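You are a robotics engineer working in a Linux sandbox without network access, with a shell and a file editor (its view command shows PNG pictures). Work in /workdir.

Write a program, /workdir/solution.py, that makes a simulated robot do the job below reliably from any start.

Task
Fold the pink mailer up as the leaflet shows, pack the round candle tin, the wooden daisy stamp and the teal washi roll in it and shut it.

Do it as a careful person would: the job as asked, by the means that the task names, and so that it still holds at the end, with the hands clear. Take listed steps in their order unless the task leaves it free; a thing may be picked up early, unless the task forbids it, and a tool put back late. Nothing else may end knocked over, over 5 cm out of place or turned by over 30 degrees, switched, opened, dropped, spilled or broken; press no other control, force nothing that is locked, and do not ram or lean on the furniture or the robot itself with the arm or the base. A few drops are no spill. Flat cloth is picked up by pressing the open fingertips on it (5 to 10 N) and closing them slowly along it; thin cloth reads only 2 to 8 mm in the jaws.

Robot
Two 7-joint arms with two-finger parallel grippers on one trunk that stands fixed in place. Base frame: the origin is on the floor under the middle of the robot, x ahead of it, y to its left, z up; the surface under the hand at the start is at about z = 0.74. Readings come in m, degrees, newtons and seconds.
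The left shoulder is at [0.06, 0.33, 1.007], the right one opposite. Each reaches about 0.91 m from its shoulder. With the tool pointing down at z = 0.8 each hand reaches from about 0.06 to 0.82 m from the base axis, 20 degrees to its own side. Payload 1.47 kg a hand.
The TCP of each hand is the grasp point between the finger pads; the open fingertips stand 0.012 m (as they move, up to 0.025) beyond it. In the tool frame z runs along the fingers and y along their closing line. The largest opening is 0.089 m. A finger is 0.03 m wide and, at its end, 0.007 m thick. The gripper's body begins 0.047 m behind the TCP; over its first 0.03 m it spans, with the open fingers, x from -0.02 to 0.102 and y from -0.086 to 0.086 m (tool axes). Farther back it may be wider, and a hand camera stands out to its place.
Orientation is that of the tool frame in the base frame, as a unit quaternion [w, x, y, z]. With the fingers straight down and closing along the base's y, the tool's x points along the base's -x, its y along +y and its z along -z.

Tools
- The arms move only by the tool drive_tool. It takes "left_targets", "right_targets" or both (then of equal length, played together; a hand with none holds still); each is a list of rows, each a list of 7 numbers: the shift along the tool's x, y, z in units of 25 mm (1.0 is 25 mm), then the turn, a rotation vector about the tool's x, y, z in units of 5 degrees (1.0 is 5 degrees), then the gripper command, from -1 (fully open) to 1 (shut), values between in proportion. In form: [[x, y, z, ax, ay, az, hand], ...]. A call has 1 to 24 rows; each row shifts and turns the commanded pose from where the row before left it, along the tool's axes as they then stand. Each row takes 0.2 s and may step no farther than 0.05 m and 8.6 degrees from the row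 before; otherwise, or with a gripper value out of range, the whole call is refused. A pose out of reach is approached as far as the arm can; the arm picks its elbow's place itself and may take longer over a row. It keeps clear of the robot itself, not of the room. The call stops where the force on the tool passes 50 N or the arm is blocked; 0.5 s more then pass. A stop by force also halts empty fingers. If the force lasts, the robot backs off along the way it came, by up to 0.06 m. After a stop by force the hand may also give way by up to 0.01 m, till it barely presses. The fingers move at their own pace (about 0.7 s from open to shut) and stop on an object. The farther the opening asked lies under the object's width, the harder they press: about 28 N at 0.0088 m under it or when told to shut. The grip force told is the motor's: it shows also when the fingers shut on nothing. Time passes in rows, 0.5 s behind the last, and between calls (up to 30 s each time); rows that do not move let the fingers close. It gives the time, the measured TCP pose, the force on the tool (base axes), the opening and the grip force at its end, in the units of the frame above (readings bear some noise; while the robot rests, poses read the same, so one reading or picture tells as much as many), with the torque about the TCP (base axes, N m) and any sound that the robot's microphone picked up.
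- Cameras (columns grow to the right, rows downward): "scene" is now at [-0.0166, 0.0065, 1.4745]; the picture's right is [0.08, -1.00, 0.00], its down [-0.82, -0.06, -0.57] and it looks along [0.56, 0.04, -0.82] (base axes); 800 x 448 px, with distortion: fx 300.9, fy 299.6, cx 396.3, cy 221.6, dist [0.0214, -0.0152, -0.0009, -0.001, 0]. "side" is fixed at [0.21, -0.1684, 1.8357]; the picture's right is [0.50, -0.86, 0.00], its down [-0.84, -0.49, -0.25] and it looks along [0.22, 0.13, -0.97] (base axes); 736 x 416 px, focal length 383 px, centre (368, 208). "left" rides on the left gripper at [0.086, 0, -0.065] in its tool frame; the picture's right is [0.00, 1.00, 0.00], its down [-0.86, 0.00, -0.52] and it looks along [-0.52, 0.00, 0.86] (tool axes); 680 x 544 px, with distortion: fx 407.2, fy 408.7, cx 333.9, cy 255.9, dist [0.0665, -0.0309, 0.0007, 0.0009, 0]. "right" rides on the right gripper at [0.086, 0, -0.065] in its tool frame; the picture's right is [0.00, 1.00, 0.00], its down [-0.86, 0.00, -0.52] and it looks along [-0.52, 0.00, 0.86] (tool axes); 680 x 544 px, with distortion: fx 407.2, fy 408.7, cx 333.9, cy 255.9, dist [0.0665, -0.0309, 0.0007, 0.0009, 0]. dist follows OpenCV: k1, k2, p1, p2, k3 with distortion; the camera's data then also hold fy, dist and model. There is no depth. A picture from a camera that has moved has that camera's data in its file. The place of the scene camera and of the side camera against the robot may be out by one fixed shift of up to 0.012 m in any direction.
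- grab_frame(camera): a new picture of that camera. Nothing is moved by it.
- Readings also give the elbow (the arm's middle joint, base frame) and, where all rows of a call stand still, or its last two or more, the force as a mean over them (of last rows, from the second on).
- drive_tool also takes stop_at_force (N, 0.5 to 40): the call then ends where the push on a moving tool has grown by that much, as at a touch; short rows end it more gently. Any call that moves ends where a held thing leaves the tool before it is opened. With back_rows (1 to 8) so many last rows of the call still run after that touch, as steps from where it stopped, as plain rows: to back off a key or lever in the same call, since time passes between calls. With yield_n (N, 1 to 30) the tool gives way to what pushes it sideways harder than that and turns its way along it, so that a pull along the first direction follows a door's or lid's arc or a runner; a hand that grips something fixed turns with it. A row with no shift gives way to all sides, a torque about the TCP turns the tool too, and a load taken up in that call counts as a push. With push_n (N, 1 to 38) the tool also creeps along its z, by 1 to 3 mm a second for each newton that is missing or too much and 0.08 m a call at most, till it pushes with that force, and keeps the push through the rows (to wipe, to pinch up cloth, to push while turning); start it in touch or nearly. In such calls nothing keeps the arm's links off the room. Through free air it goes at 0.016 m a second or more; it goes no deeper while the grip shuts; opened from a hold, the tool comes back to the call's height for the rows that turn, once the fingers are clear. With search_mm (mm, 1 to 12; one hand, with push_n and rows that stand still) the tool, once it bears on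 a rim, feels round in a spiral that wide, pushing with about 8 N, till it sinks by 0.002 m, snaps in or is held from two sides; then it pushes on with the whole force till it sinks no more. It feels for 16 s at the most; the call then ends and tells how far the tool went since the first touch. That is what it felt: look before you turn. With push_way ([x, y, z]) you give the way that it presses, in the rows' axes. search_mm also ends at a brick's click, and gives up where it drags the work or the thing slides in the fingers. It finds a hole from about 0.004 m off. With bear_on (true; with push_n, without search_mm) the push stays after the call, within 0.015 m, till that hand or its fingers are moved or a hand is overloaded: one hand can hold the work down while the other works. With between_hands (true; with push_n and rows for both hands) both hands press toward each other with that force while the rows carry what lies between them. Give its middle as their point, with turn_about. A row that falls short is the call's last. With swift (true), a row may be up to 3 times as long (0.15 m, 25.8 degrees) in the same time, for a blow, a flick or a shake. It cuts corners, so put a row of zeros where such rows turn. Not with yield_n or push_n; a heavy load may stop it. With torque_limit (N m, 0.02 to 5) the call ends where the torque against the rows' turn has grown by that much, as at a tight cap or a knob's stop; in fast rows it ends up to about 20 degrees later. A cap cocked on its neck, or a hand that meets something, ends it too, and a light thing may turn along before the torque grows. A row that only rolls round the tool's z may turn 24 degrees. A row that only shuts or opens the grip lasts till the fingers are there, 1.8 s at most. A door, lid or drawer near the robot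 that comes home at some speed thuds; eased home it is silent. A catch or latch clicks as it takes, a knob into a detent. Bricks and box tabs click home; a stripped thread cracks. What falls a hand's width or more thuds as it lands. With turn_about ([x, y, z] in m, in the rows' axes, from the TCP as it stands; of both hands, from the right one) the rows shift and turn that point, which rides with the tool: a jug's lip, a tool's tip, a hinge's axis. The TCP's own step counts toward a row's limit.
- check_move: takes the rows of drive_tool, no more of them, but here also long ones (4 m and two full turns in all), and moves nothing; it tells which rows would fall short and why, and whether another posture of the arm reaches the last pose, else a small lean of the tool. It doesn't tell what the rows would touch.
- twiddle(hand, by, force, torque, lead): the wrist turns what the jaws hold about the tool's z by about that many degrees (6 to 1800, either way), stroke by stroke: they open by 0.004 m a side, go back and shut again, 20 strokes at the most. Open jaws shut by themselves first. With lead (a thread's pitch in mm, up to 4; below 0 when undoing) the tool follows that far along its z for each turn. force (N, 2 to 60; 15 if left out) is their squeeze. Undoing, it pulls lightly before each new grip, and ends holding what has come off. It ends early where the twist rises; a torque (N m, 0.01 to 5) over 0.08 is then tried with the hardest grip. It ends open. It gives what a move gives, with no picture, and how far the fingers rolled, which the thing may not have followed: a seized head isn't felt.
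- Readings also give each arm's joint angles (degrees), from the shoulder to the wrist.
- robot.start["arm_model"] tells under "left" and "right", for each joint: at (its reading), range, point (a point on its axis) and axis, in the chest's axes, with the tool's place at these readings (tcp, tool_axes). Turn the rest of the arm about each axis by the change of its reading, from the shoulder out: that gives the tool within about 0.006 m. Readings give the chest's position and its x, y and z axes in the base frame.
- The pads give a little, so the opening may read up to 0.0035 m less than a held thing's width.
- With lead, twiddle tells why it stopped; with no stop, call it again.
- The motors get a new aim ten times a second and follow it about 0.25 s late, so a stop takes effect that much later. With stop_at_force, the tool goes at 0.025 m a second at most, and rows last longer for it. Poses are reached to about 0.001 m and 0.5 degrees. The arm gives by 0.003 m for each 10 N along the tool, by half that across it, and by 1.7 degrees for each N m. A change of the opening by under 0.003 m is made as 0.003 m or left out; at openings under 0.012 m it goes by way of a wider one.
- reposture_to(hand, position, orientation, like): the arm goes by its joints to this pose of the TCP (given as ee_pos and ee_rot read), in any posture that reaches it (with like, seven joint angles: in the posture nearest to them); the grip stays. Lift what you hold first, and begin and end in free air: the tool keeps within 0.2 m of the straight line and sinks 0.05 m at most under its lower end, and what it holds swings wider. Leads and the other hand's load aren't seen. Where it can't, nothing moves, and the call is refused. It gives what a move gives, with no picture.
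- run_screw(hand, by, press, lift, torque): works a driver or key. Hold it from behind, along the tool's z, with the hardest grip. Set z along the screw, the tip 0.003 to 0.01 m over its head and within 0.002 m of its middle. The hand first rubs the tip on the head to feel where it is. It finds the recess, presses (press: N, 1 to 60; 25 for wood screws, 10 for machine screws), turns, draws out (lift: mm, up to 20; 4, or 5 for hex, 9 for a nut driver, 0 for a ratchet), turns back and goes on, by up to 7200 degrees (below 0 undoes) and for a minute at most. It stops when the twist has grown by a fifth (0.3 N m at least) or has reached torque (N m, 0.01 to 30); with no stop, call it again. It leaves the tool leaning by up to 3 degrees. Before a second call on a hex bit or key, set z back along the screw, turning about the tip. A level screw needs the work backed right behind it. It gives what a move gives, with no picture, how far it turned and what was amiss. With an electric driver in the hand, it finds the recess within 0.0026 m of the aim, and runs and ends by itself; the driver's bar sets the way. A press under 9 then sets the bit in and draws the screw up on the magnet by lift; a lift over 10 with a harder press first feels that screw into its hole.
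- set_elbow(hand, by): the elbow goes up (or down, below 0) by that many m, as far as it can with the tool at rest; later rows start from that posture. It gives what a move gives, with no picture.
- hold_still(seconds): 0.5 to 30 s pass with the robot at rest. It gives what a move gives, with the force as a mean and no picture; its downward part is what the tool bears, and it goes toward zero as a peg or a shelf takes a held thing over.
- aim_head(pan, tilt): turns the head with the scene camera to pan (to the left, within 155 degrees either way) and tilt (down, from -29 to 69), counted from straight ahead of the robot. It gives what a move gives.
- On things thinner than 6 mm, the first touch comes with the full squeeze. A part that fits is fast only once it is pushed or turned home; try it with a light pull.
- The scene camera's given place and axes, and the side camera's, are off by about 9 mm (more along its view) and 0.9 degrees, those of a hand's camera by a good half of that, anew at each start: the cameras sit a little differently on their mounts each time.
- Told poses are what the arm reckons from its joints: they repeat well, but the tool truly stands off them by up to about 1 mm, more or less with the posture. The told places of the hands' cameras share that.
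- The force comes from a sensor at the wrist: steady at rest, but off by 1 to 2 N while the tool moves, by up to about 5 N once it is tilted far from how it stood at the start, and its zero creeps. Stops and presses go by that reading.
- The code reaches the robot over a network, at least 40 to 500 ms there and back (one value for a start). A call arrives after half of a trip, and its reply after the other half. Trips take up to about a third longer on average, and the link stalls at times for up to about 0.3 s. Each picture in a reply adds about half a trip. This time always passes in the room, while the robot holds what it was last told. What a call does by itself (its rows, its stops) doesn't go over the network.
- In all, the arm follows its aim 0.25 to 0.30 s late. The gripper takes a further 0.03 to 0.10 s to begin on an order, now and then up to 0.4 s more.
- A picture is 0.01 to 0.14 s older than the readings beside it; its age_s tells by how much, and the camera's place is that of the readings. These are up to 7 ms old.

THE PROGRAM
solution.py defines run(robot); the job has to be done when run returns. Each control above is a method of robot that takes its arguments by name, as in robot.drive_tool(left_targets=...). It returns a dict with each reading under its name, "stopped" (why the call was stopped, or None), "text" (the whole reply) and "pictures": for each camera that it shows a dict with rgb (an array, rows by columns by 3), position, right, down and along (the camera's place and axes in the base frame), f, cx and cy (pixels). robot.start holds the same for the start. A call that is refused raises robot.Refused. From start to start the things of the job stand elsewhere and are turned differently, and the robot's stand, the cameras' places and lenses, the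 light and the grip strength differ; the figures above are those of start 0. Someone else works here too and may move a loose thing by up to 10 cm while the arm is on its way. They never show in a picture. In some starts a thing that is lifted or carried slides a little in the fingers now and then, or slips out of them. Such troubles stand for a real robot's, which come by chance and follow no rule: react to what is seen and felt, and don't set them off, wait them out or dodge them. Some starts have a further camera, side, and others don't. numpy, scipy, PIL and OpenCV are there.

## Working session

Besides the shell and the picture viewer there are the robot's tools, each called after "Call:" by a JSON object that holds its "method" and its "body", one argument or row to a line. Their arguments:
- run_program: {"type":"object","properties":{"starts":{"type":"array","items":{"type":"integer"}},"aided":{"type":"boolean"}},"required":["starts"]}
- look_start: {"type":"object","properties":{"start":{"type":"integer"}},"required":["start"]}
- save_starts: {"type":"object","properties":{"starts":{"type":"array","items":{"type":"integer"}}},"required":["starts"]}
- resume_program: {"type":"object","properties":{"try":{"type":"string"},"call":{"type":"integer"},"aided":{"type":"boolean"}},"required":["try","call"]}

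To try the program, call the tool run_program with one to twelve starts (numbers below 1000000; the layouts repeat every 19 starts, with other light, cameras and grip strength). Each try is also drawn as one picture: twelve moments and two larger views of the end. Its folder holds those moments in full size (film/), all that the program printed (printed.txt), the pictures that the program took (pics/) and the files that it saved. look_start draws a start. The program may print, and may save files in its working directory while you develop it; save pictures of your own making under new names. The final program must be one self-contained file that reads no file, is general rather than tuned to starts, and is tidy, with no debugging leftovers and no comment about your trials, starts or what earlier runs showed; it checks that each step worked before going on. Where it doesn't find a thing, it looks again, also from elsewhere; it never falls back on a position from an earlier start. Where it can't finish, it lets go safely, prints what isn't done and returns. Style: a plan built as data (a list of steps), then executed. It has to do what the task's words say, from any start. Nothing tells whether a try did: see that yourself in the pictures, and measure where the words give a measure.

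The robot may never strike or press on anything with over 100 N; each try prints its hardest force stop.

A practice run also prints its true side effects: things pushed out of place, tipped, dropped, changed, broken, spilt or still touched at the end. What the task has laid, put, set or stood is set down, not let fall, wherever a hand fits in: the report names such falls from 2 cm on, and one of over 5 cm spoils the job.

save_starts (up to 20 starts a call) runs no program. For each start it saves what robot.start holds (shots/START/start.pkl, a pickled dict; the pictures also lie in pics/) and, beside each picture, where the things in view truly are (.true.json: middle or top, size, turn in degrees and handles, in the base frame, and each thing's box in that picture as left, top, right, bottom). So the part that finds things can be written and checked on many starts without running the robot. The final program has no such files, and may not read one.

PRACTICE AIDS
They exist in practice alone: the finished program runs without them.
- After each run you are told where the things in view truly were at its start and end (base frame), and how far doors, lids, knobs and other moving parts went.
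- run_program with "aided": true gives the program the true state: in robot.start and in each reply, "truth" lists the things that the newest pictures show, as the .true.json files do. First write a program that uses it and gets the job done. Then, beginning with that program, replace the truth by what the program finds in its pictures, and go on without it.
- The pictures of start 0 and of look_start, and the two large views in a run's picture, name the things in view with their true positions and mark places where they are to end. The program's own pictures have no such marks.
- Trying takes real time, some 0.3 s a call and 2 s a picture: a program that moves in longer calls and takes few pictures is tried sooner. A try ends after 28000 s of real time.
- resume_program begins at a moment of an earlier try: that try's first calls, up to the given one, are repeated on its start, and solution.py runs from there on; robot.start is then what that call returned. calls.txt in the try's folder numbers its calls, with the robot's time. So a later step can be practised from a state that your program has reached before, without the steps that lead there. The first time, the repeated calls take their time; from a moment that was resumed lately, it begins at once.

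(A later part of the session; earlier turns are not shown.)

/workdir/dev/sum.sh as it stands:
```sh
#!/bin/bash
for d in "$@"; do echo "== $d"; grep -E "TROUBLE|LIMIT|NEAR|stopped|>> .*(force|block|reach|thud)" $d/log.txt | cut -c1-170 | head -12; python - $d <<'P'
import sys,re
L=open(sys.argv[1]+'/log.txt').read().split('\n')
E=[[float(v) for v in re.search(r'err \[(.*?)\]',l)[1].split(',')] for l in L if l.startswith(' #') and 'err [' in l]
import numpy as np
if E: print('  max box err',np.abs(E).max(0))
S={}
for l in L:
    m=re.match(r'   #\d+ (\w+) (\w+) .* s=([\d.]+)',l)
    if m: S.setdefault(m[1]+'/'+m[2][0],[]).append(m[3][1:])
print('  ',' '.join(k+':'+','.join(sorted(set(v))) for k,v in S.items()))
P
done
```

```bash
cd /workdir; dev/sum.sh runs/093_start*; grep -A8 "17 pack the round" runs/093_start16/log.txt | cut -c1-150 | head -22; ls v | head -50; ls -S v | head -5
```

```text
== runs/093_start12
   TROUBLE at 460
  max box err [2.1 1.8 1.3]
   tin/s:.64 roll/s:.52 stamp/s:.88 tin/r:.56,.66,.69,.80 roll/r:.08,.09,.32,.33,.55,.85,.86 tin/l:.49,.51 stamp/l:.69,.87 stamp/r:.91 roll/l:.07,.77,.79
== runs/093_start13
  max box err [1.2 2.1 1. ]
   tin/s:.70 roll/s:.42 stamp/s:.89 tin/r:.51,.80 tin/l:.45,.46 stamp/l:.62,.87 stamp/r:.87 roll/r:.29,.30,.83 roll/l:.76,.78
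== runs/093_start14
  max box err [1.  2.5 1. ]
   tin/s:.66 roll/s:.46 stamp/s:.90 tin/r:.52,.58,.60,.79,.80 roll/r:.35,.36,.85,.87 stamp/l:.62,.64,.85 tin/l:.51,.53 stamp/r:.88 roll/l:.79,.82
== runs/093_start15
  max box err [1.9 3.3 1. ]
   tin/s:.66 roll/s:.51 stamp/s:.85 tin/r:.58,.59,.69,.78 roll/r:.31,.32,.82,.84 tin/l:.47,.49 stamp/l:.34,.73 stamp/r:.86,.87 roll/l:.80,.82
== runs/093_start16
   TROUBLE at 437
  max box err [1.3 3.3 1.2]
   tin/s:.57 roll/s:.59 stamp/s:.90 tin/r:.14,.55,.56,.57,.61,.68,.79,.80 roll/r:.36,.37,.80,.81,.83 tin/l:.14,.53,.55 stamp/l:.60,.84 stamp/r:.86 roll/l:.81,.82
#431 17 pack the round candle tin
   #433 tin right [351, -295, 740] s=0.55 ('err', [-3, 0, 0], '')
   LEFT 437 row 7 (right hand): t
   TROUBLE at 437
 #443 [495, 11, -92] err [-0.1, -0.3, -0.8]  
   #443 tin left [409, -15, 740] s=0.14 ('err', [39, 262, 0], '')
   #443 tin right [412, 45, 740] s=0.14 ('err', [42, 322, 0], '')
#443 17 pack the round candle tin
   #445 tin right [367, -277, 740] s=0.56 ('err', [-3, 0, 0], '')
   #447 tin right [369, -277, 740] s=0.68 ('err', [-1, 0, 0], '')
 #453 [495, 11, -92] err [0.0, 0.2, -0.5]  
 #464 [495, 11, -92] err [0.0, -0.2, -0.8]  
   #464 tin left [494, 57, 740] s=0.55 ('err', [0, -3, -3], '')
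   #464 tin left [494, 60, 743] s=0.53 ('err', [0, 0, 0], '')
   #464 tin right [493, 62, 740] s=0.79 ('err', [-1, 2, -3], '')
   #464 tin right [493, 58, 743] s=0.80 ('err', [-1, -2, 0], '')
a.png
all_a.png
b.png
ov0.png
ov1.png
ov2.png
ov3.png
ov0.png
ov1.png
ov2.png
all_a.png
a.png
```

```bash
cd /workdir; cat src/b_sight.py
```

```text
# ---------------------------------------------------------------- seeing

class View:
    """One picture with its camera. 'mount' is how far that camera truly sits off its told place and axes."""

    def __init__(self, name, picture, mount, limbs):
        self.name, self.mount = name, mount
        u, _, v = np.linalg.svd(np.array([picture['right'], picture['down'], picture['along']]))
        self.told = np.array(picture['position']) * 1000, (u @ v).T
        self.focal = np.array([picture['f'], picture.get('fy', picture['f'])])
        self.centre = np.array([picture['cx'], picture['cy']])
        self.dist = picture.get('dist', [0.0] * 5)
        self.rgb = np.asarray(picture['rgb'], np.float32)
        logs = np.log(cv2.GaussianBlur(self.rgb, (0, 0), 0.9) + 8)
        red, blue = logs[..., 0] - logs[..., 1], logs[..., 2] - logs[..., 1]
        grey = (abs(red - 0.04) < 0.1) & (abs(blue + 0.06) < 0.1) & (self.rgb[..., 1] > 70)
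        self.red = red - (np.median(red[grey]) if grey.any() else 0.04)
        self.blue = blue - (np.median(blue[grey]) if grey.any() else -0.06)
        self.light = logs[..., 1]
        self.pink = self.red + self.blue
        self.hidden = self.cover(limbs)
        self.card = (self.red > 0.12) & (self.blue > -0.05) & (self.pink > 0.15) & (self.rgb[..., 0] > 45)

    def camera(self, mount=None):
        mount = self.mount if mount is None else mount
        place, axes = self.told
        return place + axes @ mount[:3], axes @ Rotation.from_rotvec(np.radians(mount[3:])).as_matrix()

    def scale(self, point):
        """Pixels for each mm at a point."""
        return self.focal[0] / np.linalg.norm(point - self.camera()[0])

    def project(self, points, mount=None):
        place, axes = self.camera(mount)
        seen = (points - place) @ axes
        flat = np.clip(seen[..., :2] / np.maximum(seen[..., 2:], 1.0), -3, 3)
        x, y = flat[..., 0], flat[..., 1]
        k1, k2, p1, p2, k3 = self.dist
        r2 = np.minimum(x * x + y * y, 2.5)
        swell = 1 + r2 * (k1 + r2 * (k2 + r2 * k3))
        bent = np.stack([x * swell + 2 * p1 * x * y + p2 * (r2 + 2 * x * x),
                         y * swell + p1 * (r2 + 2 * y * y) + 2 * p2 * x * y], -1)
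        return self.centre + self.focal * bent

    def cover(self, limbs):
        """Where the robot's own parts, given as balls, stand in the picture."""
        hidden = np.zeros(self.light.shape, np.uint8)
        place, axes = self.camera()
        depth = (limbs[:, :3] - place) @ axes[:, 2]
        range_ = np.linalg.norm(limbs[:, :3] - place, axis=1)
        for spot, radius, ahead, away in zip(self.project(limbs[:, :3]), limbs[:, 3], depth, range_):
            if ahead > max(radius, 0.5 * away):
                size = self.focal[0] * radius / ahead * (away / ahead) ** 0.7
                cv2.circle(hidden, (int(spot[0]), int(spot[1])), int(size + 4), 1, -1)
        hidden[[0, 1, -2, -1]] = hidden[:, [0, 1, -2, -1]] = 1
        return hidden > 0

    def outline(self, faces):
        """The picture's mask of these polygons."""
        mask = np.zeros(self.light.shape, np.uint8)
        for face in faces:
            cv2.fillPoly(mask, [np.round(self.project(face) * 8).astype(np.int32)], 1, shift=3)
        return mask

    def evidence(self):
        """1 where card is seen, -1 where something else is, 0 where the robot is in the way."""
        return np.where(self.card, 1, np.where(self.hidden, 0, -1)).astype(np.float32)


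def sample(image, spots, beyond=0.0):
    spots = np.asarray(spots, np.float32)
    grid = spots.reshape(len(spots), -1, 2)
    values = cv2.remap(np.asarray(image, np.float32), grid, None, cv2.INTER_LINEAR, borderValue=beyond)
    return values.reshape(spots.shape[:-1] + image.shape[2:])


def grid_about(middle, reach, cell, height=0.0):
    """Points of a square patch of the table; rows run along the base's x, columns along its y."""
    steps = np.arange(-reach, reach + cell / 2, cell)
    x, y = np.meshgrid(middle[0] + steps, middle[1] + steps, indexing='ij')
    return np.stack([x, y, np.full_like(x, TABLE + height)], -1)


def rim_samples(spacing=7.0):
    """Spots along the outline of every panel, at half the card's thickness, with the outline's direction."""
    owners, spots, ways = [], [], []
    for number, panel in enumerate(PANELS.values()):
        corners = np.c_[panel.outline, np.full(len(panel.outline), CARD / 2)]
        for a, b in zip(corners, np.roll(corners, -1, 0)):
            count = int(np.linalg.norm(b - a) / spacing)
            owners += [number] * count
            spots += [a + (b - a) * (i + 0.5) / count for i in range(count)]
            ways += [unit(b - a)] * count
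    return np.array(owners), np.array(spots), np.array(ways)


RIM_OWNER, RIM_SPOT, RIM_WAY = rim_samples()


def faces_of(box, angles):
    """Both faces of every panel, in the base frame."""
    return [box.world(np.c_[PANELS[name].outline, np.full(len(PANELS[name].outline), z)] @ R.T + t)
            for name, (R, t) in placements(angles).items() for z in (0, CARD)]


def rim_of(box, angles):
    """The rim samples in the base frame: place, direction, and the step from there to a face of the card."""
    turns, shifts = (np.array(part)[RIM_OWNER] for part in zip(*placements(angles).values()))
    spots = box.world(np.einsum('nij,nj->ni', turns, RIM_SPOT) + shifts)
    return spots, np.einsum('nij,nj->ni', turns, RIM_WAY) @ box.axes.T, turns[:, :, 2] @ box.axes.T * CARD / 2


def rough_place(view, box, angles, yaws, reach):
    """The place within reach of box, at one of these yaws, whose outline covers the pink best."""
    cell, extent = 5.0, 300.0
    evidence = sample(view.evidence(), view.project(grid_about(box.origin, reach + extent, cell)))
    eye = view.camera()[0]
    best = -np.inf, box
    for yaw in yaws:
        shadow = np.zeros((int(2 * extent / cell) + 1,) * 2, np.float32)
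        for face in faces_of(Frame(box.x, box.y, yaw), angles):
            cast = eye + (face - eye) * (eye[2] - TABLE) / (eye[2] - face[:, 2:])
            cells = (cast[:, 1::-1] - box.origin[1::-1] + extent) / cell
            cv2.fillPoly(shadow, [np.round(cells * 8).astype(np.int32)], 1, shift=3)
        _, score, _, (column, row) = cv2.minMaxLoc(cv2.matchTemplate(evidence, shadow, cv2.TM_CCORR))
        if score > best[0]:
            best = score, Frame(box.x - reach + cell * row, box.y - reach + cell * column, wrap(yaw))
    return best[1]


def overlap(views, box, angles):
    """The area, in square mm summed over the views, by which the model covers more pink than other things."""
    faces = faces_of(box, angles)
    return sum((view.outline(faces) * view.evidence()).sum() / view.scale(box.origin) ** 2 for view in views)


Match = namedtuple('Match', 'view index face normal target tried')


def match_outline(view, box, angles, leeway):
    """Pair the rim samples on the outline of the model with the end of the pink, within leeway mm."""
    spots, ways, halves = rim_of(box, angles)
    mask = view.outline(faces_of(box, angles))
    middle = view.project(spots)
    along = view.project(spots + ways) - middle
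    length = np.linalg.norm(along, axis=1, keepdims=True)
    scale = view.scale(box.origin)
    normal = np.c_[along[:, 1], -along[:, 0]] / np.maximum(length, 1e-6)
    index = np.tile(np.arange(len(spots)), 2)
    normal = np.vstack([normal, -normal])
    face = np.sign(((view.project(spots + halves) - middle)[index] * normal).sum(1))[:, None]
    rim = view.project(spots[index] + face * halves[index])
    outside = sample(mask, rim[:, None] + normal[:, None] * np.array([2.0, 4.0])[:, None]).max(1) < 0.3
    keep = outside & (sample(view.hidden, rim, 1.0) == 0) & (length[index, 0] > 0.25 * scale)
    index, face, normal, rim = index[keep], face[keep], normal[keep], rim[keep]
    if not len(index):
        return Match(view, index, face, normal, rim, 0)
    reach = max(leeway * scale, 2.5)
    steps = np.arange(-np.ceil(reach) - 2, np.ceil(reach) + 3)
    line = rim[:, None] + normal[:, None] * steps[:, None]
    pink, card = sample(view.pink, line), sample(view.card, line)
    blocked = sample(view.hidden, line, 1.0) > 0
    drop = (pink[:, :-2] - pink[:, 2:]) * (card[:, :-2] > 0.4) * ~blocked[:, 2:]
    drop *= np.roll(card, -1, 1)[:, 2:] < 0.6
    best = (drop * np.exp(-0.5 * (steps[1:-1] / reach) ** 2))[:, 1:-1].argmax(1) + 1
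    slope = pink[:, :-2] - pink[:, 2:]
    before, peak, after = (slope[np.arange(len(best)), best + k] for k in (-1, 0, 1))
    offset = steps[best + 1] + np.clip(0.5 * (before - after) / np.minimum(before - 2 * peak + after, -1e-4), -1, 1)
    found = drop[np.arange(len(best)), best] > 0.06
    target = rim + normal * offset[:, None]
    return Match(view, index[found], face[found], normal[found], target[found], len(index))


Fit = namedtuple('Fit', 'box angles mounts doubt agreement')


def fit_mailer(views, box, angles, slack, leeways=(12, 8, 5, 3, 2), cameras=()):
    """Fit the model's outline to the views. slack names the creases that may vary, and by how much;
    the mounts of the named cameras are fitted as well."""
    creases = list(slack)
    mounts = {view.name: view.mount for view in views}
    guess = np.r_[box.x, box.y, box.yaw, [angles.get(name, 0.0) for name in creases], *(mounts[c] for c in cameras)]
    spread = np.r_[30, 30, 15, [slack[name] for name in creases], [8, 8, 8, 0.8, 0.8, 0.8] * len(cameras)]

    def unpack(values):
        fitted = dict(zip(cameras, values[3 + len(creases):].reshape(-1, 6)))
        return Frame(*values[:3]), {**angles, **dict(zip(creases, values[3:]))}, {**mounts, **fitted}

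    def misses(values, matches):
        frame, folds, mount = unpack(values)
        spots, _, halves = rim_of(frame, folds)
        return np.concatenate([((m.view.project(spots[m.index] + m.face * halves[m.index], mount[m.view.name])
                                 - m.target) * m.normal).sum(1) for m in matches])

    values = guess.copy()
    for leeway in leeways:
        frame, folds, mount = unpack(values)
        for view in views:
            view.mount = mount[view.name]
        matches = [match_outline(view, frame, folds, leeway) for view in views]
        miss = misses(values, matches)
        J = np.array([(misses(values + 0.05 * e, matches) - miss) / 0.05 for e in np.eye(len(values))]).T
        step = np.zeros(len(values))
        for width in np.geomspace(leeway, max(0.2 * leeway, 0.7), 6):
            weight = 0.1 / (1 + ((miss + J @ step) / width) ** 2)
            H = J.T * weight @ J + np.diag(spread ** -2.0)
            step = -np.linalg.solve(H, J.T @ (weight * miss) + (values - guess) / spread ** 2)
        values += step
    doubt = dict(zip(['x', 'y', 'yaw'] + creases, np.sqrt(np.diag(np.linalg.inv(H)))))
    agreement = np.sum(abs(miss + J @ step) < 1.5) / max(sum(m.tried for m in matches), 60)
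    return Fit(*unpack(values), doubt, agreement)
```

```bash
cd /workdir; wc -l src/*.py; cat src/a_core.py src/b_model.py
```

```text
  356 src/a_core.py
   81 src/b_model.py
  213 src/b_sight.py
   97 src/b_things.py
   77 src/c_job.py
  192 src/d_table.py
  157 src/dbg.py
  198 src/e_pack.py
  215 src/f_fold.py
   87 src/g_lid.py
  116 src/h_plan.py
 1789 total
import re
from collections import Counter, namedtuple

import cv2
import numpy as np
from scipy.spatial import cKDTree
from scipy.spatial.transform import Rotation

# Lengths are in mm, angles in degrees, forces in N.
HAND = {1: 'right', -1: 'left'}
TABLE = 740.0
CARD = 2.9
OPEN = 88.7
UP = np.array([0.0, 0.0, 1.0])

Way = namedtuple('Way', 'p R gap')


class Trouble(Exception):
    """A step did not go as it should."""


class Stopped(Trouble):
    """A move ended early."""


# ---------------------------------------------------------------- geometry

def cos(angle):
    return np.cos(np.radians(angle))


def sin(angle):
    return np.sin(np.radians(angle))


def wrap(angle):
    return (angle + 180.0) % 360.0 - 180.0


def unit(v):
    return np.asarray(v, float) / np.linalg.norm(v)


def turn(axis, angle):
    return Rotation.from_rotvec(unit(axis) * np.radians(angle)).as_matrix()


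def turn_between(Ra, Rb):
    """Rotation vector from Ra to Rb, in the axes of Ra."""
    return np.degrees(Rotation.from_matrix(Ra.T @ Rb).as_rotvec())


def span(first, last, step):
    return np.linspace(first, last, int(np.ceil(abs(last - first) / step)) + 1)


def tool_axes(facing, lean=(0, 0)):
    """Fingers down, hand camera toward the bearing 'facing', wrist leaning toward +x and +y."""
    R = turn(UP, facing) @ np.diag([1.0, -1.0, -1.0])
    tilt = np.hypot(*lean)
    return turn([-lean[1], lean[0], 0], tilt) @ R if tilt > 1e-9 else R


def facing_and_lean(R):
    back = -R[:, 2]
    level = np.hypot(back[0], back[1])
    lean = back[:2] / max(level, 1e-9) * np.degrees(np.arctan2(level, back[2]))
    upright = tool_axes(0, lean).T @ R
    return -np.degrees(np.arctan2(upright[1, 0], upright[0, 0])), lean


def finger_reach(gap):
    """How far the fingertips stand beyond the TCP."""
    return np.interp(gap, [0, 10, 22, 44, 67, 89], [24.4, 25.1, 25.3, 23.9, 19.5, 12.7])


def tip_extent(R, direction, gap=0.0):
    """How far the outline of the fingertips reaches from their middle in a direction."""
    return 15.0 * abs(R[:, 0] @ direction) + (6.5 + gap / 2) * abs(R[:, 1] @ direction)


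class Frame:
    """A frame on the table top; with side = -1 its x axis is mirrored."""

    def __init__(self, x, y, yaw, side=1):
        self.x, self.y, self.yaw, self.side = x, y, yaw, side
        self.origin = np.array([x, y, TABLE])
        self.axes = turn(UP, yaw) @ np.diag([side, 1.0, 1.0])

    def mirrored(self, side):
        return Frame(self.x, self.y, self.yaw, side)

    def world(self, point):
        return self.origin + np.asarray(point, float) @ self.axes.T

    def local(self, point):
        return (np.asarray(point, float) - self.origin) @ self.axes

    def way(self, point, facing=0, lean=(0, 0), gap=0.0, on=(0, 0, 0)):
        """The pose that puts the spot 'on' (tool axes, from the middle of the fingertips) at point."""
        R = tool_axes(facing, lean)
        tcp = np.asarray(point, float) - R @ (np.asarray(on, float) + [0, 0, finger_reach(gap)])
        return Way(self.world(tcp), self.axes @ R @ np.diag([1.0, self.side, 1.0]), gap)


def shifted(way, by, gap=None):
    return Way(way.p + by, way.R, way.gap if gap is None else gap)


def tip_of(way):
    return way.p + way.R[:, 2] * finger_reach(way.gap)


def glide(side, start, goal, parts=4):
    """Poses on the way to goal that roll that side's wrist the way that keeps it inside its range."""
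    ends = []
    for way in (start, goal):
        facing, lean = facing_and_lean(way.R)
        ends.append(np.r_[way.p, side * (wrap(side * facing - 30) + 30), lean])
    between = [ends[0] + (ends[1] - ends[0]) * t for t in np.linspace(0, 1, parts + 1)[1:]]
    return [Way(v[:3], tool_axes(v[3], v[4:]), goal.gap) for v in between]


# ---------------------------------------------------------------- arms

class Arm:
    """Kinematics and give of one arm."""
    REST = np.array([30.0, 15, 0, 100, 0, 70, 20])
    JOINT_STIFFNESS = np.array([450.0, 1200, 2000, 720, 700, 1500, 1e5]) * 1000

    def __init__(self, start, hand):
        model = start['arm_model'][hand]
        chest, axes = np.array(start['chest position']), np.array(start['chest axes'])
        self.at = np.array(model['at'])
        self.low, self.high = np.array(model['range']).T
        self.points = (np.array(model['point']) @ axes + chest) * 1000
        self.axes = np.array([unit(a) for a in np.array(model['axis']) @ axes])
        self.tcp = (np.array(model['tcp']) @ axes + chest) * 1000
        u, _, v = np.linalg.svd((np.array(model['tool_axes']) @ axes).T)
        self.R = u @ v

    def forward(self, joints):
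        turns = Rotation.from_rotvec(self.axes * np.radians(joints - self.at)[:, None]).as_matrix()
        R, t = np.eye(3), np.zeros(3)
        points, axes = np.empty((7, 3)), np.empty((7, 3))
        for i in range(7):
            points[i], axes[i] = R @ self.points[i] + t, R @ self.axes[i]
            R = R @ turns[i]
            t = points[i] - R @ self.points[i]
        return R @ self.tcp + t, R @ self.R, points, axes

    def solve(self, way, roll):
        """Joint angles for a pose, near the resting posture with the wrist rolled so, and the miss."""
        rest = np.r_[self.REST[:6], roll]
        joints = rest.copy()
        for i in range(50):
            p, R, points, axes = self.forward(joints)
            miss = np.r_[way.p - p, 300 * np.radians(R @ turn_between(R, way.R))]
            J = np.vstack([np.cross(axes, p - points).T, 300 * axes.T])
            inverse = J.T @ np.linalg.inv(J @ J.T + 100 * np.eye(6))
            step = inverse @ miss
            if i < 40:
                pull = 0.3 * np.radians(rest - joints) * [1, 1, 1, 0.3, 0.5, 0.3, 0.1]
                step += pull - inverse @ (J @ pull)
            step *= min(1.0, 0.35 / max(np.abs(step).max(), 1e-9))
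            joints = np.clip(joints + np.degrees(step), self.low + 1, self.high - 1)
        return joints, np.linalg.norm(miss)

    def limbs(self, joints, gap):
        """Balls that fill the hand and the arm: rows of x, y, z and radius."""
        p, R, points, axes = self.forward(joints)
        end, half = finger_reach(gap), gap / 2
        hand = [(-40, 0, -104, 22), (92, 0, -83, 22), (62, 0, -108, 12), (0, 0, -180, 44), (0, 0, -225, 50)]
        for way in (1, -1):
            hand += [(x, way * (half + 3 + back / 9), end - back, 5 + back / 9)
                     for x in (-11, 0, 11) for back in (4, 12, 21, 31, 42)]
            hand += [(x, way * (half + 15), end - 52, 14) for x in (-6, 6)]
            hand += [(0, way * (38 + 0.39 * gap), -45 - 0.2 * gap, 18), (0, way * 24, -76, 32),
                     (0, way * 24, -105, 32), (0, way * 12, -140, 40)]
        hand = np.array(hand, float)
        arm = [(*(points[5] + way * 30 * axes[5]), 55) for way in (1, -1)]
        for first, last, radius in ((5, 3, 62), (3, 1, 75)):
            arm += [(*(points[first] + t * (points[last] - points[first])), radius) for t in np.linspace(0, 1, 9)]
        return np.vstack([np.c_[p + hand[:, :3] @ R.T, hand[:, 3]], arm])

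    def give(self, joints):
        """mm that the fingertips yield for each N on them."""
        p, R, points, axes = self.forward(joints)
        J = np.cross(axes, p + 24 * R[:, 2] - points).T
        return J / self.JOINT_STIFFNESS @ J.T + R * [0.18, 0.18, 0.3] @ R.T


class Rig:
    """The robot, driven by poses; hands are named by their side, 1 right and -1 left."""

    def __init__(self, robot):
        self.robot, self.last = robot, robot.start
        self.arm = {side: Arm(robot.start, hand) for side, hand in HAND.items()}
        self.aim = {side: self.pose(side) for side in HAND}
        self.zero = {side: np.zeros(3) for side in HAND}
        self.bearing = set()
        self.heard = ''

    def reading(self, side, name):
        return np.array(self.last[HAND[side] + '_' + name])

    def pose(self, side):
        w, x, y, z = self.reading(side, 'ee_rot')
        R = Rotation.from_quat([x, y, z, w]).as_matrix()
        return Way(self.reading(side, 'ee_pos') * 1000, R, self.opening(side))

    def opening(self, side):
        return float(self.reading(side, 'finger_gap')) * 1000

    def joints(self, side):
        return self.reading(side, 'joint angles')

    def force(self, side):
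        return self.reading(side, 'wrist_force') - self.zero[side]

    def give(self, side):
        return self.arm[side].give(self.joints(side))

    def limbs(self):
        return np.vstack([self.arm[side].limbs(self.joints(side), self.opening(side)) for side in HAND])

    def settle(self, side):
        """In free air: take the measured pose as the aim, and the force reading as zero."""
        self.aim[side] = self.pose(side)._replace(gap=self.aim[side].gap)
        self.zero[side] = self.reading(side, 'wrist_force')

    def rows_for(self, ways, step, swing):
        """Rows of drive_tool from the aims through the poses, and for each row the pose that it makes for."""
        rows, bound_for, aim = {side: [] for side in ways}, [], dict(self.aim)
        for k in range(max(len(path) for path in ways.values())):
            legs = {side: (aim[side], path[min(k, len(path) - 1)]) for side, path in ways.items()}
            count = max(max(np.linalg.norm(b.p - a.p) / step, np.linalg.norm(turn_between(a.R, b.R)) / swing)
                        for a, b in legs.values())
            count = max(1, int(np.ceil(count - 1e-6)))
            bound_for += [k] * count
            for side, (a, b) in legs.items():
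                spin, R = turn_between(a.R, b.R) / count, a.R
                grip = np.clip(1 - 2 * b.gap / OPEN, -1, 1)
                for _ in range(count):
                    rows[side].append([float(v) for v in (*(R.T @ (b.p - a.p) / count / 25), *(spin / 5), grip)])
                    R = R @ Rotation.from_rotvec(np.radians(spin)).as_matrix()
                aim[side] = b
        return rows, bound_for

    def drive(self, ways, step=40.0, swing=8.0, carrying=False, **options):
        """Play the poses of one or both hands, at most step mm and swing degrees a row."""
        rows, bound_for = self.rows_for(ways, step, swing)
        for first in range(0, len(bound_for), 24):
            targets = {HAND[side] + '_targets': r[first:first + 24] for side, r in rows.items()}
            self.last = self.robot.drive_tool(**targets, **options)
            self.heard += self.last['text']
            why = self.last['stopped'] or ('out of reach' if 'out of reach' in self.last['text'] else None)
            if why:
                bearing = {side: [self.aim[side]] for side in self.bearing - set(ways)}
                for side in HAND:
                    gap = ways[side][min(bound_for[first], len(ways[side]) - 1)].gap if side in ways else None
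                    self.aim[side] = self.pose(side)._replace(gap=self.aim[side].gap if gap is None else gap)
                if 'left the tool' not in why:
                    raise Stopped(why)
                if carrying:
                    raise Trouble('it slipped from the fingers')
                if bearing:
                    self.drive(bearing, 3)
                row = re.search(r'row (\d+)', why)
                k = bound_for[min(first + int(row[1]), len(bound_for)) - 1] if row else bound_for[first]
                return self.drive({side: path[min(k, len(path) - 1):] for side, path in ways.items()}, step, swing)
        for side, path in ways.items():
            self.aim[side] = path[-1]

    def feel(self, side, way, force, step=4.0, **options):
        """Go toward a pose till something is met; tells whether it was."""
        try:
            self.move(side, way, step=step, stop_at_force=force, **options)
        except Stopped:
            return True
        return False

    def mind(self, side, most):
        if np.linalg.norm(self.force(side)) > most:
            raise Trouble('the card resists more than it should')

    def move(self, side, *path, **options):
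        self.drive({side: list(path)}, **options)

    def nudge(self, side, by, gap=None, **options):
        self.move(side, shifted(self.aim[side], np.asarray(by, float), gap), **options)

    def travel(self, goals, height=150.0):
        """Through free air: up to a height of the TCP over the table, across, and down to the goals."""
        paths = {}
        for side, goal in goals.items():
            self.settle(side)
            up, over = (shifted(way, UP * max(0.0, TABLE + height - way.p[2])) for way in (self.aim[side], goal))
            paths[side] = [self.drawn_in(side, way) for way in (up, *glide(side, up, over))] + [goal]
        self.drive(paths)
        for side in goals:
            self.settle(side)

    def posture(self, side, way):
        """The resting posture for a pose, and by how much it misses it."""
        facing, _ = facing_and_lean(way.R)
        return self.arm[side].solve(way, 20 - (wrap(side * facing - 30) + 30))

    def unwind(self, side, goal):
        """Go to goal by the joints, into the resting posture."""
        joints, _ = self.posture(side, goal)
        x, y, z, w = Rotation.from_matrix(goal.R).as_quat()
        self.last = self.robot.reposture_to(hand=HAND[side], position=(goal.p / 1000).tolist(),
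                                            orientation=[float(w), float(x), float(y), float(z)],
                                            like=joints.tolist())
        self.settle(side)

    def press(self, side, spot, force):
        """From just above, bear on a spot so that the fingers feel this force."""
        self.move(side, shifted(spot, 5 * UP), step=10)
        self.settle(side)
        self.bearing.add(side)
        self.move(side, shifted(spot, -self.give(side) @ force * 0.9), step=4)
        self.nudge(side, -self.give(side) @ (force - self.force(side)), step=3)
        if abs(self.force(side)[2] - force[2]) > 0.4 * force[2]:
            raise Trouble('the holding hand does not bear as it should')

    def insist(self, side, way, first, most):
        """Press down to a pose against a load of first to most N, making up for the give of the arm."""
        give = self.give(side) @ UP
        self.move(side, shifted(way, -first * give), step=5)
        for _ in range(2):
            more = min((self.pose(side).p - way.p)[2] / give[2], most - self.force(side)[2])
            if more < 2.5:
                return
            self.nudge(side, -more * give, step=3)

    def dwell(self, seconds):
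        self.last = self.robot.hold_still(seconds=seconds)

    def ease(self, side, rise=25.0):
        """Take the load off a pressing hand and lift it."""
        self.bearing.discard(side)
        free = self.pose(side)._replace(gap=self.aim[side].gap)
        self.move(side, free, shifted(free, 6 * UP), shifted(free, rise * UP), step=10)
        self.settle(side)

    def drawn_in(self, side, way):
        """The pose, shifted toward the shoulder as far as it takes to bring the wrist well within reach."""
        out = way.p - 247 * way.R[:, 2] - self.arm[side].points[1]
        too_far = np.hypot(*out[:2]) - np.sqrt(705 ** 2 - out[2] ** 2)
        return shifted(way, -max(too_far, 0) * unit([*out[:2], 0]))

    def reaches(self, side, way):
        return np.allclose(self.drawn_in(side, way).p, way.p)

# ---------------------------------------------------------------- the mailer
# Its frame: origin in the middle of the floor panel, y toward the lid, z up from the table.

HALF_LENGTH, HALF_WIDTH, WALL, LID_END = 98.3, 56.5, 57.9, 224.0
EAR_HINGE, WING_HINGE = 95.0, 86.8

Panel = namedtuple('Panel', 'parent outward hinge outline')


def bow(centre, radius, first, last):
    return [(centre[0] + radius * cos(a), centre[1] + radius * sin(a)) for a in span(first, last, 18)]


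def both_sides(half):
    return half + [(-x, y) for x, y in reversed(half)]


def blank():
    """Each panel as it lies in the flat blank, with the crease that joins it to its parent."""
    lid_hinge = HALF_WIDTH + WALL
    panels = {
        'floor': Panel(None, None, None, both_sides([(HALF_LENGTH, -HALF_WIDTH), (HALF_LENGTH, HALF_WIDTH)])),
        'front': Panel('floor', (0, -1), HALF_WIDTH,
                       both_sides([*bow((0, -114), 10, 80, 0), (EAR_HINGE, -114), (EAR_HINGE, -HALF_WIDTH)])),
        'back': Panel('floor', (0, 1), HALF_WIDTH, both_sides([(EAR_HINGE, HALF_WIDTH), (EAR_HINGE, lid_hinge)])),
        'lid': Panel('back', (0, 1), lid_hinge, both_sides([(WING_HINGE, lid_hinge), (WING_HINGE, LID_END)])),
        'tuck': Panel('lid', (0, 1), LID_END, both_sides([(82.5, LID_END), *bow((62.5, 255), 20, 0, 90)])),
    }
    ear = [(EAR_HINGE, 59), (143, 59), (146, 63), (146, 96), (122, 109.5), (EAR_HINGE, 111.5)]
    inner = [(163.2, 52.8), (217.5, 50), (217.5, 41), (220.7, 38), (220.7, 21), (217.5, 18)]
    wing = [(WING_HINGE, 116.5), (94, 118.3), (105, 124), (114.5, 132.5), (126.5, 148.5), (135.5, 164),
            (135.5, 200), (WING_HINGE, 217)]
    for side in (1, -1):
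        parts = {
            ('ear', side, -1): ('front', EAR_HINGE, [(x, -y) for x, y in ear]),
            ('ear', side, 1): ('back', EAR_HINGE, ear),
            ('outer', side): ('floor', HALF_LENGTH,
                              [(HALF_LENGTH, -57.3), (156.3, -57.3), (156.3, 57.3), (HALF_LENGTH, 57.3)]),
            ('top', side): (('outer', side), 156.3, [(156.3, -53), (163.2, -53), (163.2, 53), (156.3, 53)]),
            ('inner', side): (('top', side), 163.2, [(x, -y) for x, y in inner] + inner[::-1]),
            ('wing', side): ('lid', WING_HINGE, wing),
        }
        for name, (parent, hinge, outline) in parts.items():
            panels[name] = Panel(parent, (side, 0), hinge, [(side * x, y) for x, y in outline])
    return panels


PANELS = blank()


def placements(angles):
    """For each panel the turn and shift that take it from the flat blank to its folded place.
    The floor's own angle is how far it is tipped up about its back crease."""
    tipped, heel = turn((-1, 0, 0), angles.get('floor', 0.0)), np.array([0, HALF_WIDTH, CARD / 2])
    placed = {'floor': (tipped, heel - tipped @ heel)}
    for name, panel in PANELS.items():
        if panel.parent:
            outward = np.array([*panel.outward, 0.0])
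            pivot = outward * panel.hinge + CARD / 2 * UP
            fold = turn(np.cross(outward, UP), angles.get(name, 0.0))
            R, t = placed[panel.parent]
            placed[name] = (R @ fold, t + R @ (pivot - fold @ pivot))
    return placed


def distance_table():
    """On a 2 mm grid about the flat blank, how far each point lies outside it (below 0: inside)."""
    card = np.zeros((601, 601), np.uint8)
    for panel in PANELS.values():
        cv2.fillPoly(card, [np.round(np.array(panel.outline)[:, ::-1] / 2 + 300).astype(np.int32)], 1)
    return 2 * (cv2.distanceTransform(1 - card, cv2.DIST_L2, 5) - cv2.distanceTransform(card, cv2.DIST_L2, 5))


DISTANCES = distance_table()


def off_blank(points):
    """How far points, given in the mailer's frame, lie outside the flat blank."""
    cells = np.clip(np.round(points[..., :2] / 2 + 300).astype(int), 0, 600)
    return DISTANCES[cells[..., 0], cells[..., 1]]
```

```bash
cd /workdir; cat src/b_sight.py src/b_things.py
```

```text
# ---------------------------------------------------------------- seeing

class View:
    """One picture with its camera. 'mount' is how far that camera truly sits off its told place and axes."""

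    def __init__(self, name, picture, mount, limbs):
        self.name, self.mount = name, mount
        u, _, v = np.linalg.svd(np.array([picture['right'], picture['down'], picture['along']]))
        self.told = np.array(picture['position']) * 1000, (u @ v).T
        self.focal = np.array([picture['f'], picture.get('fy', picture['f'])])
        self.centre = np.array([picture['cx'], picture['cy']])
        self.dist = picture.get('dist', [0.0] * 5)
        self.rgb = np.asarray(picture['rgb'], np.float32)
        logs = np.log(cv2.GaussianBlur(self.rgb, (0, 0), 0.9) + 8)
        red, blue = logs[..., 0] - logs[..., 1], logs[..., 2] - logs[..., 1]
        grey = (abs(red - 0.04) < 0.1) & (abs(blue + 0.06) < 0.1) & (self.rgb[..., 1] > 70)
        self.red = red - (np.median(red[grey]) if grey.any() else 0.04)
        self.blue = blue - (np.median(blue[grey]) if grey.any() else -0.06)
        self.light = logs[..., 1]
        self.pink = self.red + self.blue
        self.hidden = self.cover(limbs)
        self.card = (self.red > 0.12) & (self.blue > -0.05) & (self.pink > 0.15) & (self.rgb[..., 0] > 45)

    def camera(self, mount=None):
        mount = self.mount if mount is None else mount
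        place, axes = self.told
        return place + axes @ mount[:3], axes @ Rotation.from_rotvec(np.radians(mount[3:])).as_matrix()

    def scale(self, point):
        """Pixels for each mm at a point."""
        return self.focal[0] / np.linalg.norm(point - self.camera()[0])

    def project(self, points, mount=None):
        place, axes = self.camera(mount)
        seen = (points - place) @ axes
        flat = np.clip(seen[..., :2] / np.maximum(seen[..., 2:], 1.0), -3, 3)
        x, y = flat[..., 0], flat[..., 1]
        k1, k2, p1, p2, k3 = self.dist
        r2 = np.minimum(x * x + y * y, 2.5)
        swell = 1 + r2 * (k1 + r2 * (k2 + r2 * k3))
        bent = np.stack([x * swell + 2 * p1 * x * y + p2 * (r2 + 2 * x * x),
                         y * swell + p1 * (r2 + 2 * y * y) + 2 * p2 * x * y], -1)
        return self.centre + self.focal * bent

    def cover(self, limbs):
        """Where the robot's own parts, given as balls, stand in the picture."""
        hidden = np.zeros(self.light.shape, np.uint8)
        place, axes = self.camera()
        depth = (limbs[:, :3] - place) @ axes[:, 2]
        range_ = np.linalg.norm(limbs[:, :3] - place, axis=1)
        for spot, radius, ahead, away in zip(self.project(limbs[:, :3]), limbs[:, 3], depth, range_):
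            if ahead > max(radius, 0.5 * away):
                size = self.focal[0] * radius / ahead * (away / ahead) ** 0.7
                cv2.circle(hidden, (int(spot[0]), int(spot[1])), int(size + 4), 1, -1)
        hidden[[0, 1, -2, -1]] = hidden[:, [0, 1, -2, -1]] = 1
        return hidden > 0

    def outline(self, faces):
        """The picture's mask of these polygons."""
        mask = np.zeros(self.light.shape, np.uint8)
        for face in faces:
            cv2.fillPoly(mask, [np.round(self.project(face) * 8).astype(np.int32)], 1, shift=3)
        return mask

    def evidence(self):
        """1 where card is seen, -1 where something else is, 0 where the robot is in the way."""
        return np.where(self.card, 1, np.where(self.hidden, 0, -1)).astype(np.float32)


def sample(image, spots, beyond=0.0):
    spots = np.asarray(spots, np.float32)
    grid = spots.reshape(len(spots), -1, 2)
    values = cv2.remap(np.asarray(image, np.float32), grid, None, cv2.INTER_LINEAR, borderValue=beyond)
    return values.reshape(spots.shape[:-1] + image.shape[2:])


def grid_about(middle, reach, cell, height=0.0):
    """Points of a square patch of the table; rows run along the base's x, columns along its y."""
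    steps = np.arange(-reach, reach + cell / 2, cell)
    x, y = np.meshgrid(middle[0] + steps, middle[1] + steps, indexing='ij')
    return np.stack([x, y, np.full_like(x, TABLE + height)], -1)


def rim_samples(spacing=7.0):
    """Spots along the outline of every panel, at half the card's thickness, with the outline's direction."""
    owners, spots, ways = [], [], []
    for number, panel in enumerate(PANELS.values()):
        corners = np.c_[panel.outline, np.full(len(panel.outline), CARD / 2)]
        for a, b in zip(corners, np.roll(corners, -1, 0)):
            count = int(np.linalg.norm(b - a) / spacing)
            owners += [number] * count
            spots += [a + (b - a) * (i + 0.5) / count for i in range(count)]
            ways += [unit(b - a)] * count
    return np.array(owners), np.array(spots), np.array(ways)


RIM_OWNER, RIM_SPOT, RIM_WAY = rim_samples()


def faces_of(box, angles):
    """Both faces of every panel, in the base frame."""
    return [box.world(np.c_[PANELS[name].outline, np.full(len(PANELS[name].outline), z)] @ R.T + t)
            for name, (R, t) in placements(angles).items() for z in (0, CARD)]


def rim_of(box, angles):
    """The rim samples in the base frame: place, direction, and the step from there to a face of the card."""
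    turns, shifts = (np.array(part)[RIM_OWNER] for part in zip(*placements(angles).values()))
    spots = box.world(np.einsum('nij,nj->ni', turns, RIM_SPOT) + shifts)
    return spots, np.einsum('nij,nj->ni', turns, RIM_WAY) @ box.axes.T, turns[:, :, 2] @ box.axes.T * CARD / 2


def rough_place(view, box, angles, yaws, reach):
    """The place within reach of box, at one of these yaws, whose outline covers the pink best."""
    cell, extent = 5.0, 300.0
    evidence = sample(view.evidence(), view.project(grid_about(box.origin, reach + extent, cell)))
    eye = view.camera()[0]
    best = -np.inf, box
    for yaw in yaws:
        shadow = np.zeros((int(2 * extent / cell) + 1,) * 2, np.float32)
        for face in faces_of(Frame(box.x, box.y, yaw), angles):
            cast = eye + (face - eye) * (eye[2] - TABLE) / (eye[2] - face[:, 2:])
            cells = (cast[:, 1::-1] - box.origin[1::-1] + extent) / cell
            cv2.fillPoly(shadow, [np.round(cells * 8).astype(np.int32)], 1, shift=3)
        _, score, _, (column, row) = cv2.minMaxLoc(cv2.matchTemplate(evidence, shadow, cv2.TM_CCORR))
        if score > best[0]:
            best = score, Frame(box.x - reach + cell * row, box.y - reach + cell * column, wrap(yaw))
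    return best[1]


def overlap(views, box, angles):
    """The area, in square mm summed over the views, by which the model covers more pink than other things."""
    faces = faces_of(box, angles)
    return sum((view.outline(faces) * view.evidence()).sum() / view.scale(box.origin) ** 2 for view in views)


Match = namedtuple('Match', 'view index face normal target tried')


def match_outline(view, box, angles, leeway):
    """Pair the rim samples on the outline of the model with the end of the pink, within leeway mm."""
    spots, ways, halves = rim_of(box, angles)
    mask = view.outline(faces_of(box, angles))
    middle = view.project(spots)
    along = view.project(spots + ways) - middle
    length = np.linalg.norm(along, axis=1, keepdims=True)
    scale = view.scale(box.origin)
    normal = np.c_[along[:, 1], -along[:, 0]] / np.maximum(length, 1e-6)
    index = np.tile(np.arange(len(spots)), 2)
    normal = np.vstack([normal, -normal])
    face = np.sign(((view.project(spots + halves) - middle)[index] * normal).sum(1))[:, None]
    rim = view.project(spots[index] + face * halves[index])
    outside = sample(mask, rim[:, None] + normal[:, None] * np.array([2.0, 4.0])[:, None]).max(1) < 0.3
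    keep = outside & (sample(view.hidden, rim, 1.0) == 0) & (length[index, 0] > 0.25 * scale)
    index, face, normal, rim = index[keep], face[keep], normal[keep], rim[keep]
    if not len(index):
        return Match(view, index, face, normal, rim, 0)
    reach = max(leeway * scale, 2.5)
    steps = np.arange(-np.ceil(reach) - 2, np.ceil(reach) + 3)
    line = rim[:, None] + normal[:, None] * steps[:, None]
    pink, card = sample(view.pink, line), sample(view.card, line)
    blocked = sample(view.hidden, line, 1.0) > 0
    drop = (pink[:, :-2] - pink[:, 2:]) * (card[:, :-2] > 0.4) * ~blocked[:, 2:]
    drop *= np.roll(card, -1, 1)[:, 2:] < 0.6
    best = (drop * np.exp(-0.5 * (steps[1:-1] / reach) ** 2))[:, 1:-1].argmax(1) + 1
    slope = pink[:, :-2] - pink[:, 2:]
    before, peak, after = (slope[np.arange(len(best)), best + k] for k in (-1, 0, 1))
    offset = steps[best + 1] + np.clip(0.5 * (before - after) / np.minimum(before - 2 * peak + after, -1e-4), -1, 1)
    found = drop[np.arange(len(best)), best] > 0.06
    target = rim + normal * offset[:, None]
    return Match(view, index[found], face[found], normal[found], target[found], len(index))


Fit = namedtuple('Fit', 'box angles mounts doubt agreement')


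def fit_mailer(views, box, angles, slack, leeways=(12, 8, 5, 3, 2), cameras=()):
    """Fit the model's outline to the views. slack names the creases that may vary, and by how much;
    the mounts of the named cameras are fitted as well."""
    creases = list(slack)
    mounts = {view.name: view.mount for view in views}
    guess = np.r_[box.x, box.y, box.yaw, [angles.get(name, 0.0) for name in creases], *(mounts[c] for c in cameras)]
    spread = np.r_[30, 30, 15, [slack[name] for name in creases], [8, 8, 8, 0.8, 0.8, 0.8] * len(cameras)]

    def unpack(values):
        fitted = dict(zip(cameras, values[3 + len(creases):].reshape(-1, 6)))
        return Frame(*values[:3]), {**angles, **dict(zip(creases, values[3:]))}, {**mounts, **fitted}

    def misses(values, matches):
        frame, folds, mount = unpack(values)
        spots, _, halves = rim_of(frame, folds)
        return np.concatenate([((m.view.project(spots[m.index] + m.face * halves[m.index], mount[m.view.name])
                                 - m.target) * m.normal).sum(1) for m in matches])

    values = guess.copy()
    for leeway in leeways:
        frame, folds, mount = unpack(values)
        for view in views:
            view.mount = mount[view.name]
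        matches = [match_outline(view, frame, folds, leeway) for view in views]
        miss = misses(values, matches)
        J = np.array([(misses(values + 0.05 * e, matches) - miss) / 0.05 for e in np.eye(len(values))]).T
        step = np.zeros(len(values))
        for width in np.geomspace(leeway, max(0.2 * leeway, 0.7), 6):
            weight = 0.1 / (1 + ((miss + J @ step) / width) ** 2)
            H = J.T * weight @ J + np.diag(spread ** -2.0)
            step = -np.linalg.solve(H, J.T @ (weight * miss) + (values - guess) / spread ** 2)
        values += step
    doubt = dict(zip(['x', 'y', 'yaw'] + creases, np.sqrt(np.diag(np.linalg.inv(H)))))
    agreement = np.sum(abs(miss + J @ step) < 1.5) / max(sum(m.tried for m in matches), 60)
    return Fit(*unpack(values), doubt, agreement)


# ---------------------------------------------------------------- the things to pack and the table

Kind = namedtuple('Kind', 'title length width height rings face tint latitude')
Thing = namedtuple('Thing', 'p yaw score')

# Seen from above: radii of the circles on the top, a band of it, that band's red and blue, and their latitude.
KINDS = {
    'tin': Kind('round candle tin', 53, 53, 22, (21, 26.5), (8, 19), (0.01, -0.03), 0.08),
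    'roll': Kind('teal washi roll', 46, 46, 16, (16, 23), (17.5, 21.5), (-0.65, 0.08), 0.30),
    'stamp': Kind('wooden daisy stamp', 52, 38, 18, (12.5,), (15, 18), (0.14, -0.22), 0.10),
}


def edge_field(view, points, cell):
    """For a grid of points the direction of the edges there, as a complex number of twice that angle."""
    spots = view.project(points)
    field, strength = 0, 0
    for channel, weight in ((view.light, 1.0), (view.red, 1.5), (view.blue, 1.5)):
        down, across = np.gradient(sample(channel, spots), cell)
        field = field + (weight * (down + 1j * across)) ** 2
        strength = strength + weight ** 2 * (down ** 2 + across ** 2)
    grain = 0.03 * min(view.scale(points.mean((0, 1))), 1.0)
    return field / (strength + grain ** 2) * (sample(view.hidden, spots, 1.0) == 0)


def find_thing(view, kind, middle, reach, base=0.0):
    """The likeliest place of a thing within reach of middle, standing at the height base."""
    cell = 1.0 if reach <= 150 else 2.0
    points = grid_about(middle, reach + 32, cell, base + kind.height)
    field = edge_field(view, points, cell)
    offsets = grid_about((0, 0), 30, cell)[..., :2] @ [1, 1j]
    radius = np.abs(offsets)

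    def mean_of(image, weights, factor=1.0):
        kernel = np.float32(weights * factor / weights.sum())
        return cv2.filter2D(np.float32(image), -1, kernel)

    rings = sum(np.exp(-0.5 * ((radius - r) / max(1.0, 0.7 * cell)) ** 2) for r in kind.rings)
    twice = 2 * np.angle(offsets)
    score = mean_of(field.real, rings, np.cos(twice)) + mean_of(field.imag, rings, np.sin(twice))
    spots = view.project(points)
    off = np.hypot(sample(view.red, spots) - kind.tint[0], sample(view.blue, spots) - kind.tint[1])
    band = (radius >= kind.face[0]) & (radius <= kind.face[1])
    score = np.maximum(score, 0) * mean_of(1 / (1 + (off / kind.latitude / 1.5) ** 4), band)
    score[np.linalg.norm(points[..., :2] - middle[:2], axis=2) > reach] = 0
    row, column = np.unravel_index(score.argmax(), score.shape)
    yaw = 0.0
    if kind.length != kind.width:
        yaws = np.arange(0.0, 180.0)
        ends = np.linspace(-0.4, 0.4, 15)
        fits = 0
        for normal, half, length in ((1, kind.length / 2, kind.width), (1j, kind.width / 2, kind.length)):
            for way in (1, -1):
                turned = normal * np.exp(1j * np.radians(yaws))[:, None]
                edge = turned * (way * half + 1j * ends * length) / cell
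                at = np.stack([column + edge.imag, row + edge.real], -1)
                fits = fits + ((sample(field.real, at) + 1j * sample(field.imag, at)) / turned ** 2).real.mean(1)
        yaw = float(yaws[fits.argmax()])
    return Thing(points[row, column] - kind.height * UP, yaw, float(score[row, column]))


def front_edge(views):
    """A frame on the table's front edge: x along it to the robot's right, y into the table."""
    x, y = np.meshgrid(np.arange(200.0, 640), np.arange(-400.0, 401, 10), indexing='ij')
    rise = np.zeros(x[6:].shape)
    for view in views:
        spots = view.project(np.stack([x, y, np.full_like(x, TABLE)], -1))
        light, seen = sample(view.light, spots), sample(view.hidden, spots, 1.0) == 0
        grey = np.hypot(sample(view.red, spots), sample(view.blue, spots)) < 0.12
        rise += np.clip(light[6:] - light[:-6], 0, 1.5) * (grey[6:] & seen[6:] & seen[:-6])
    best = 0.0, None
    for skew in np.arange(-12, 12.1, 0.25):
        shifts = np.round(y[0] * np.tan(np.radians(skew))).astype(int)
        total = sum(np.roll(column, shift) for column, shift in zip(rise.T, shifts))
        total = np.convolve(total, np.ones(5) / 5, 'same')
        if total.max() > max(best[0], 10.0):
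            best = total.max(), Frame(x[total.argmax() + 3, 0], 0.0, skew - 90)
    return best[1]


def clutter(view, desk, known):
    """Points behind the table's edge where the view shows neither bare table nor a place that 'known' marks.
    The leaflet is as pale as the table, so its pink drawings are given a margin."""
    cell = 4.0
    points = grid_about((600, 0), 800, cell)[75:326]
    spots = view.project(points)
    light = sample(view.light, spots)
    smooth = cv2.medianBlur(np.uint8(np.clip(light * 80 - 200, 0, 255)), 9) / 80 + 2.5
    tinted = np.hypot(sample(view.red, spots), sample(view.blue, spots)) > 0.16
    odd = (abs(light - smooth) > 0.13) | tinted | (sample(view.hidden, spots, 1.0) > 0)
    odd &= ~known(points) & (desk.local(points)[..., 1] > 20)
    _, labels, stats, _ = cv2.connectedComponentsWithStats(np.uint8(odd))
    area = stats[labels, cv2.CC_STAT_AREA] * cell ** 2 * odd
    boards = cv2.dilate(np.uint8((area > 4000) & (sample(view.card, spots) > 0.5)), np.ones((15, 15), np.uint8))
    return points[::3, ::3][cv2.dilate(np.uint8(area > 250) | boards, np.ones((2, 2), np.uint8))[::3, ::3] > 0]
```

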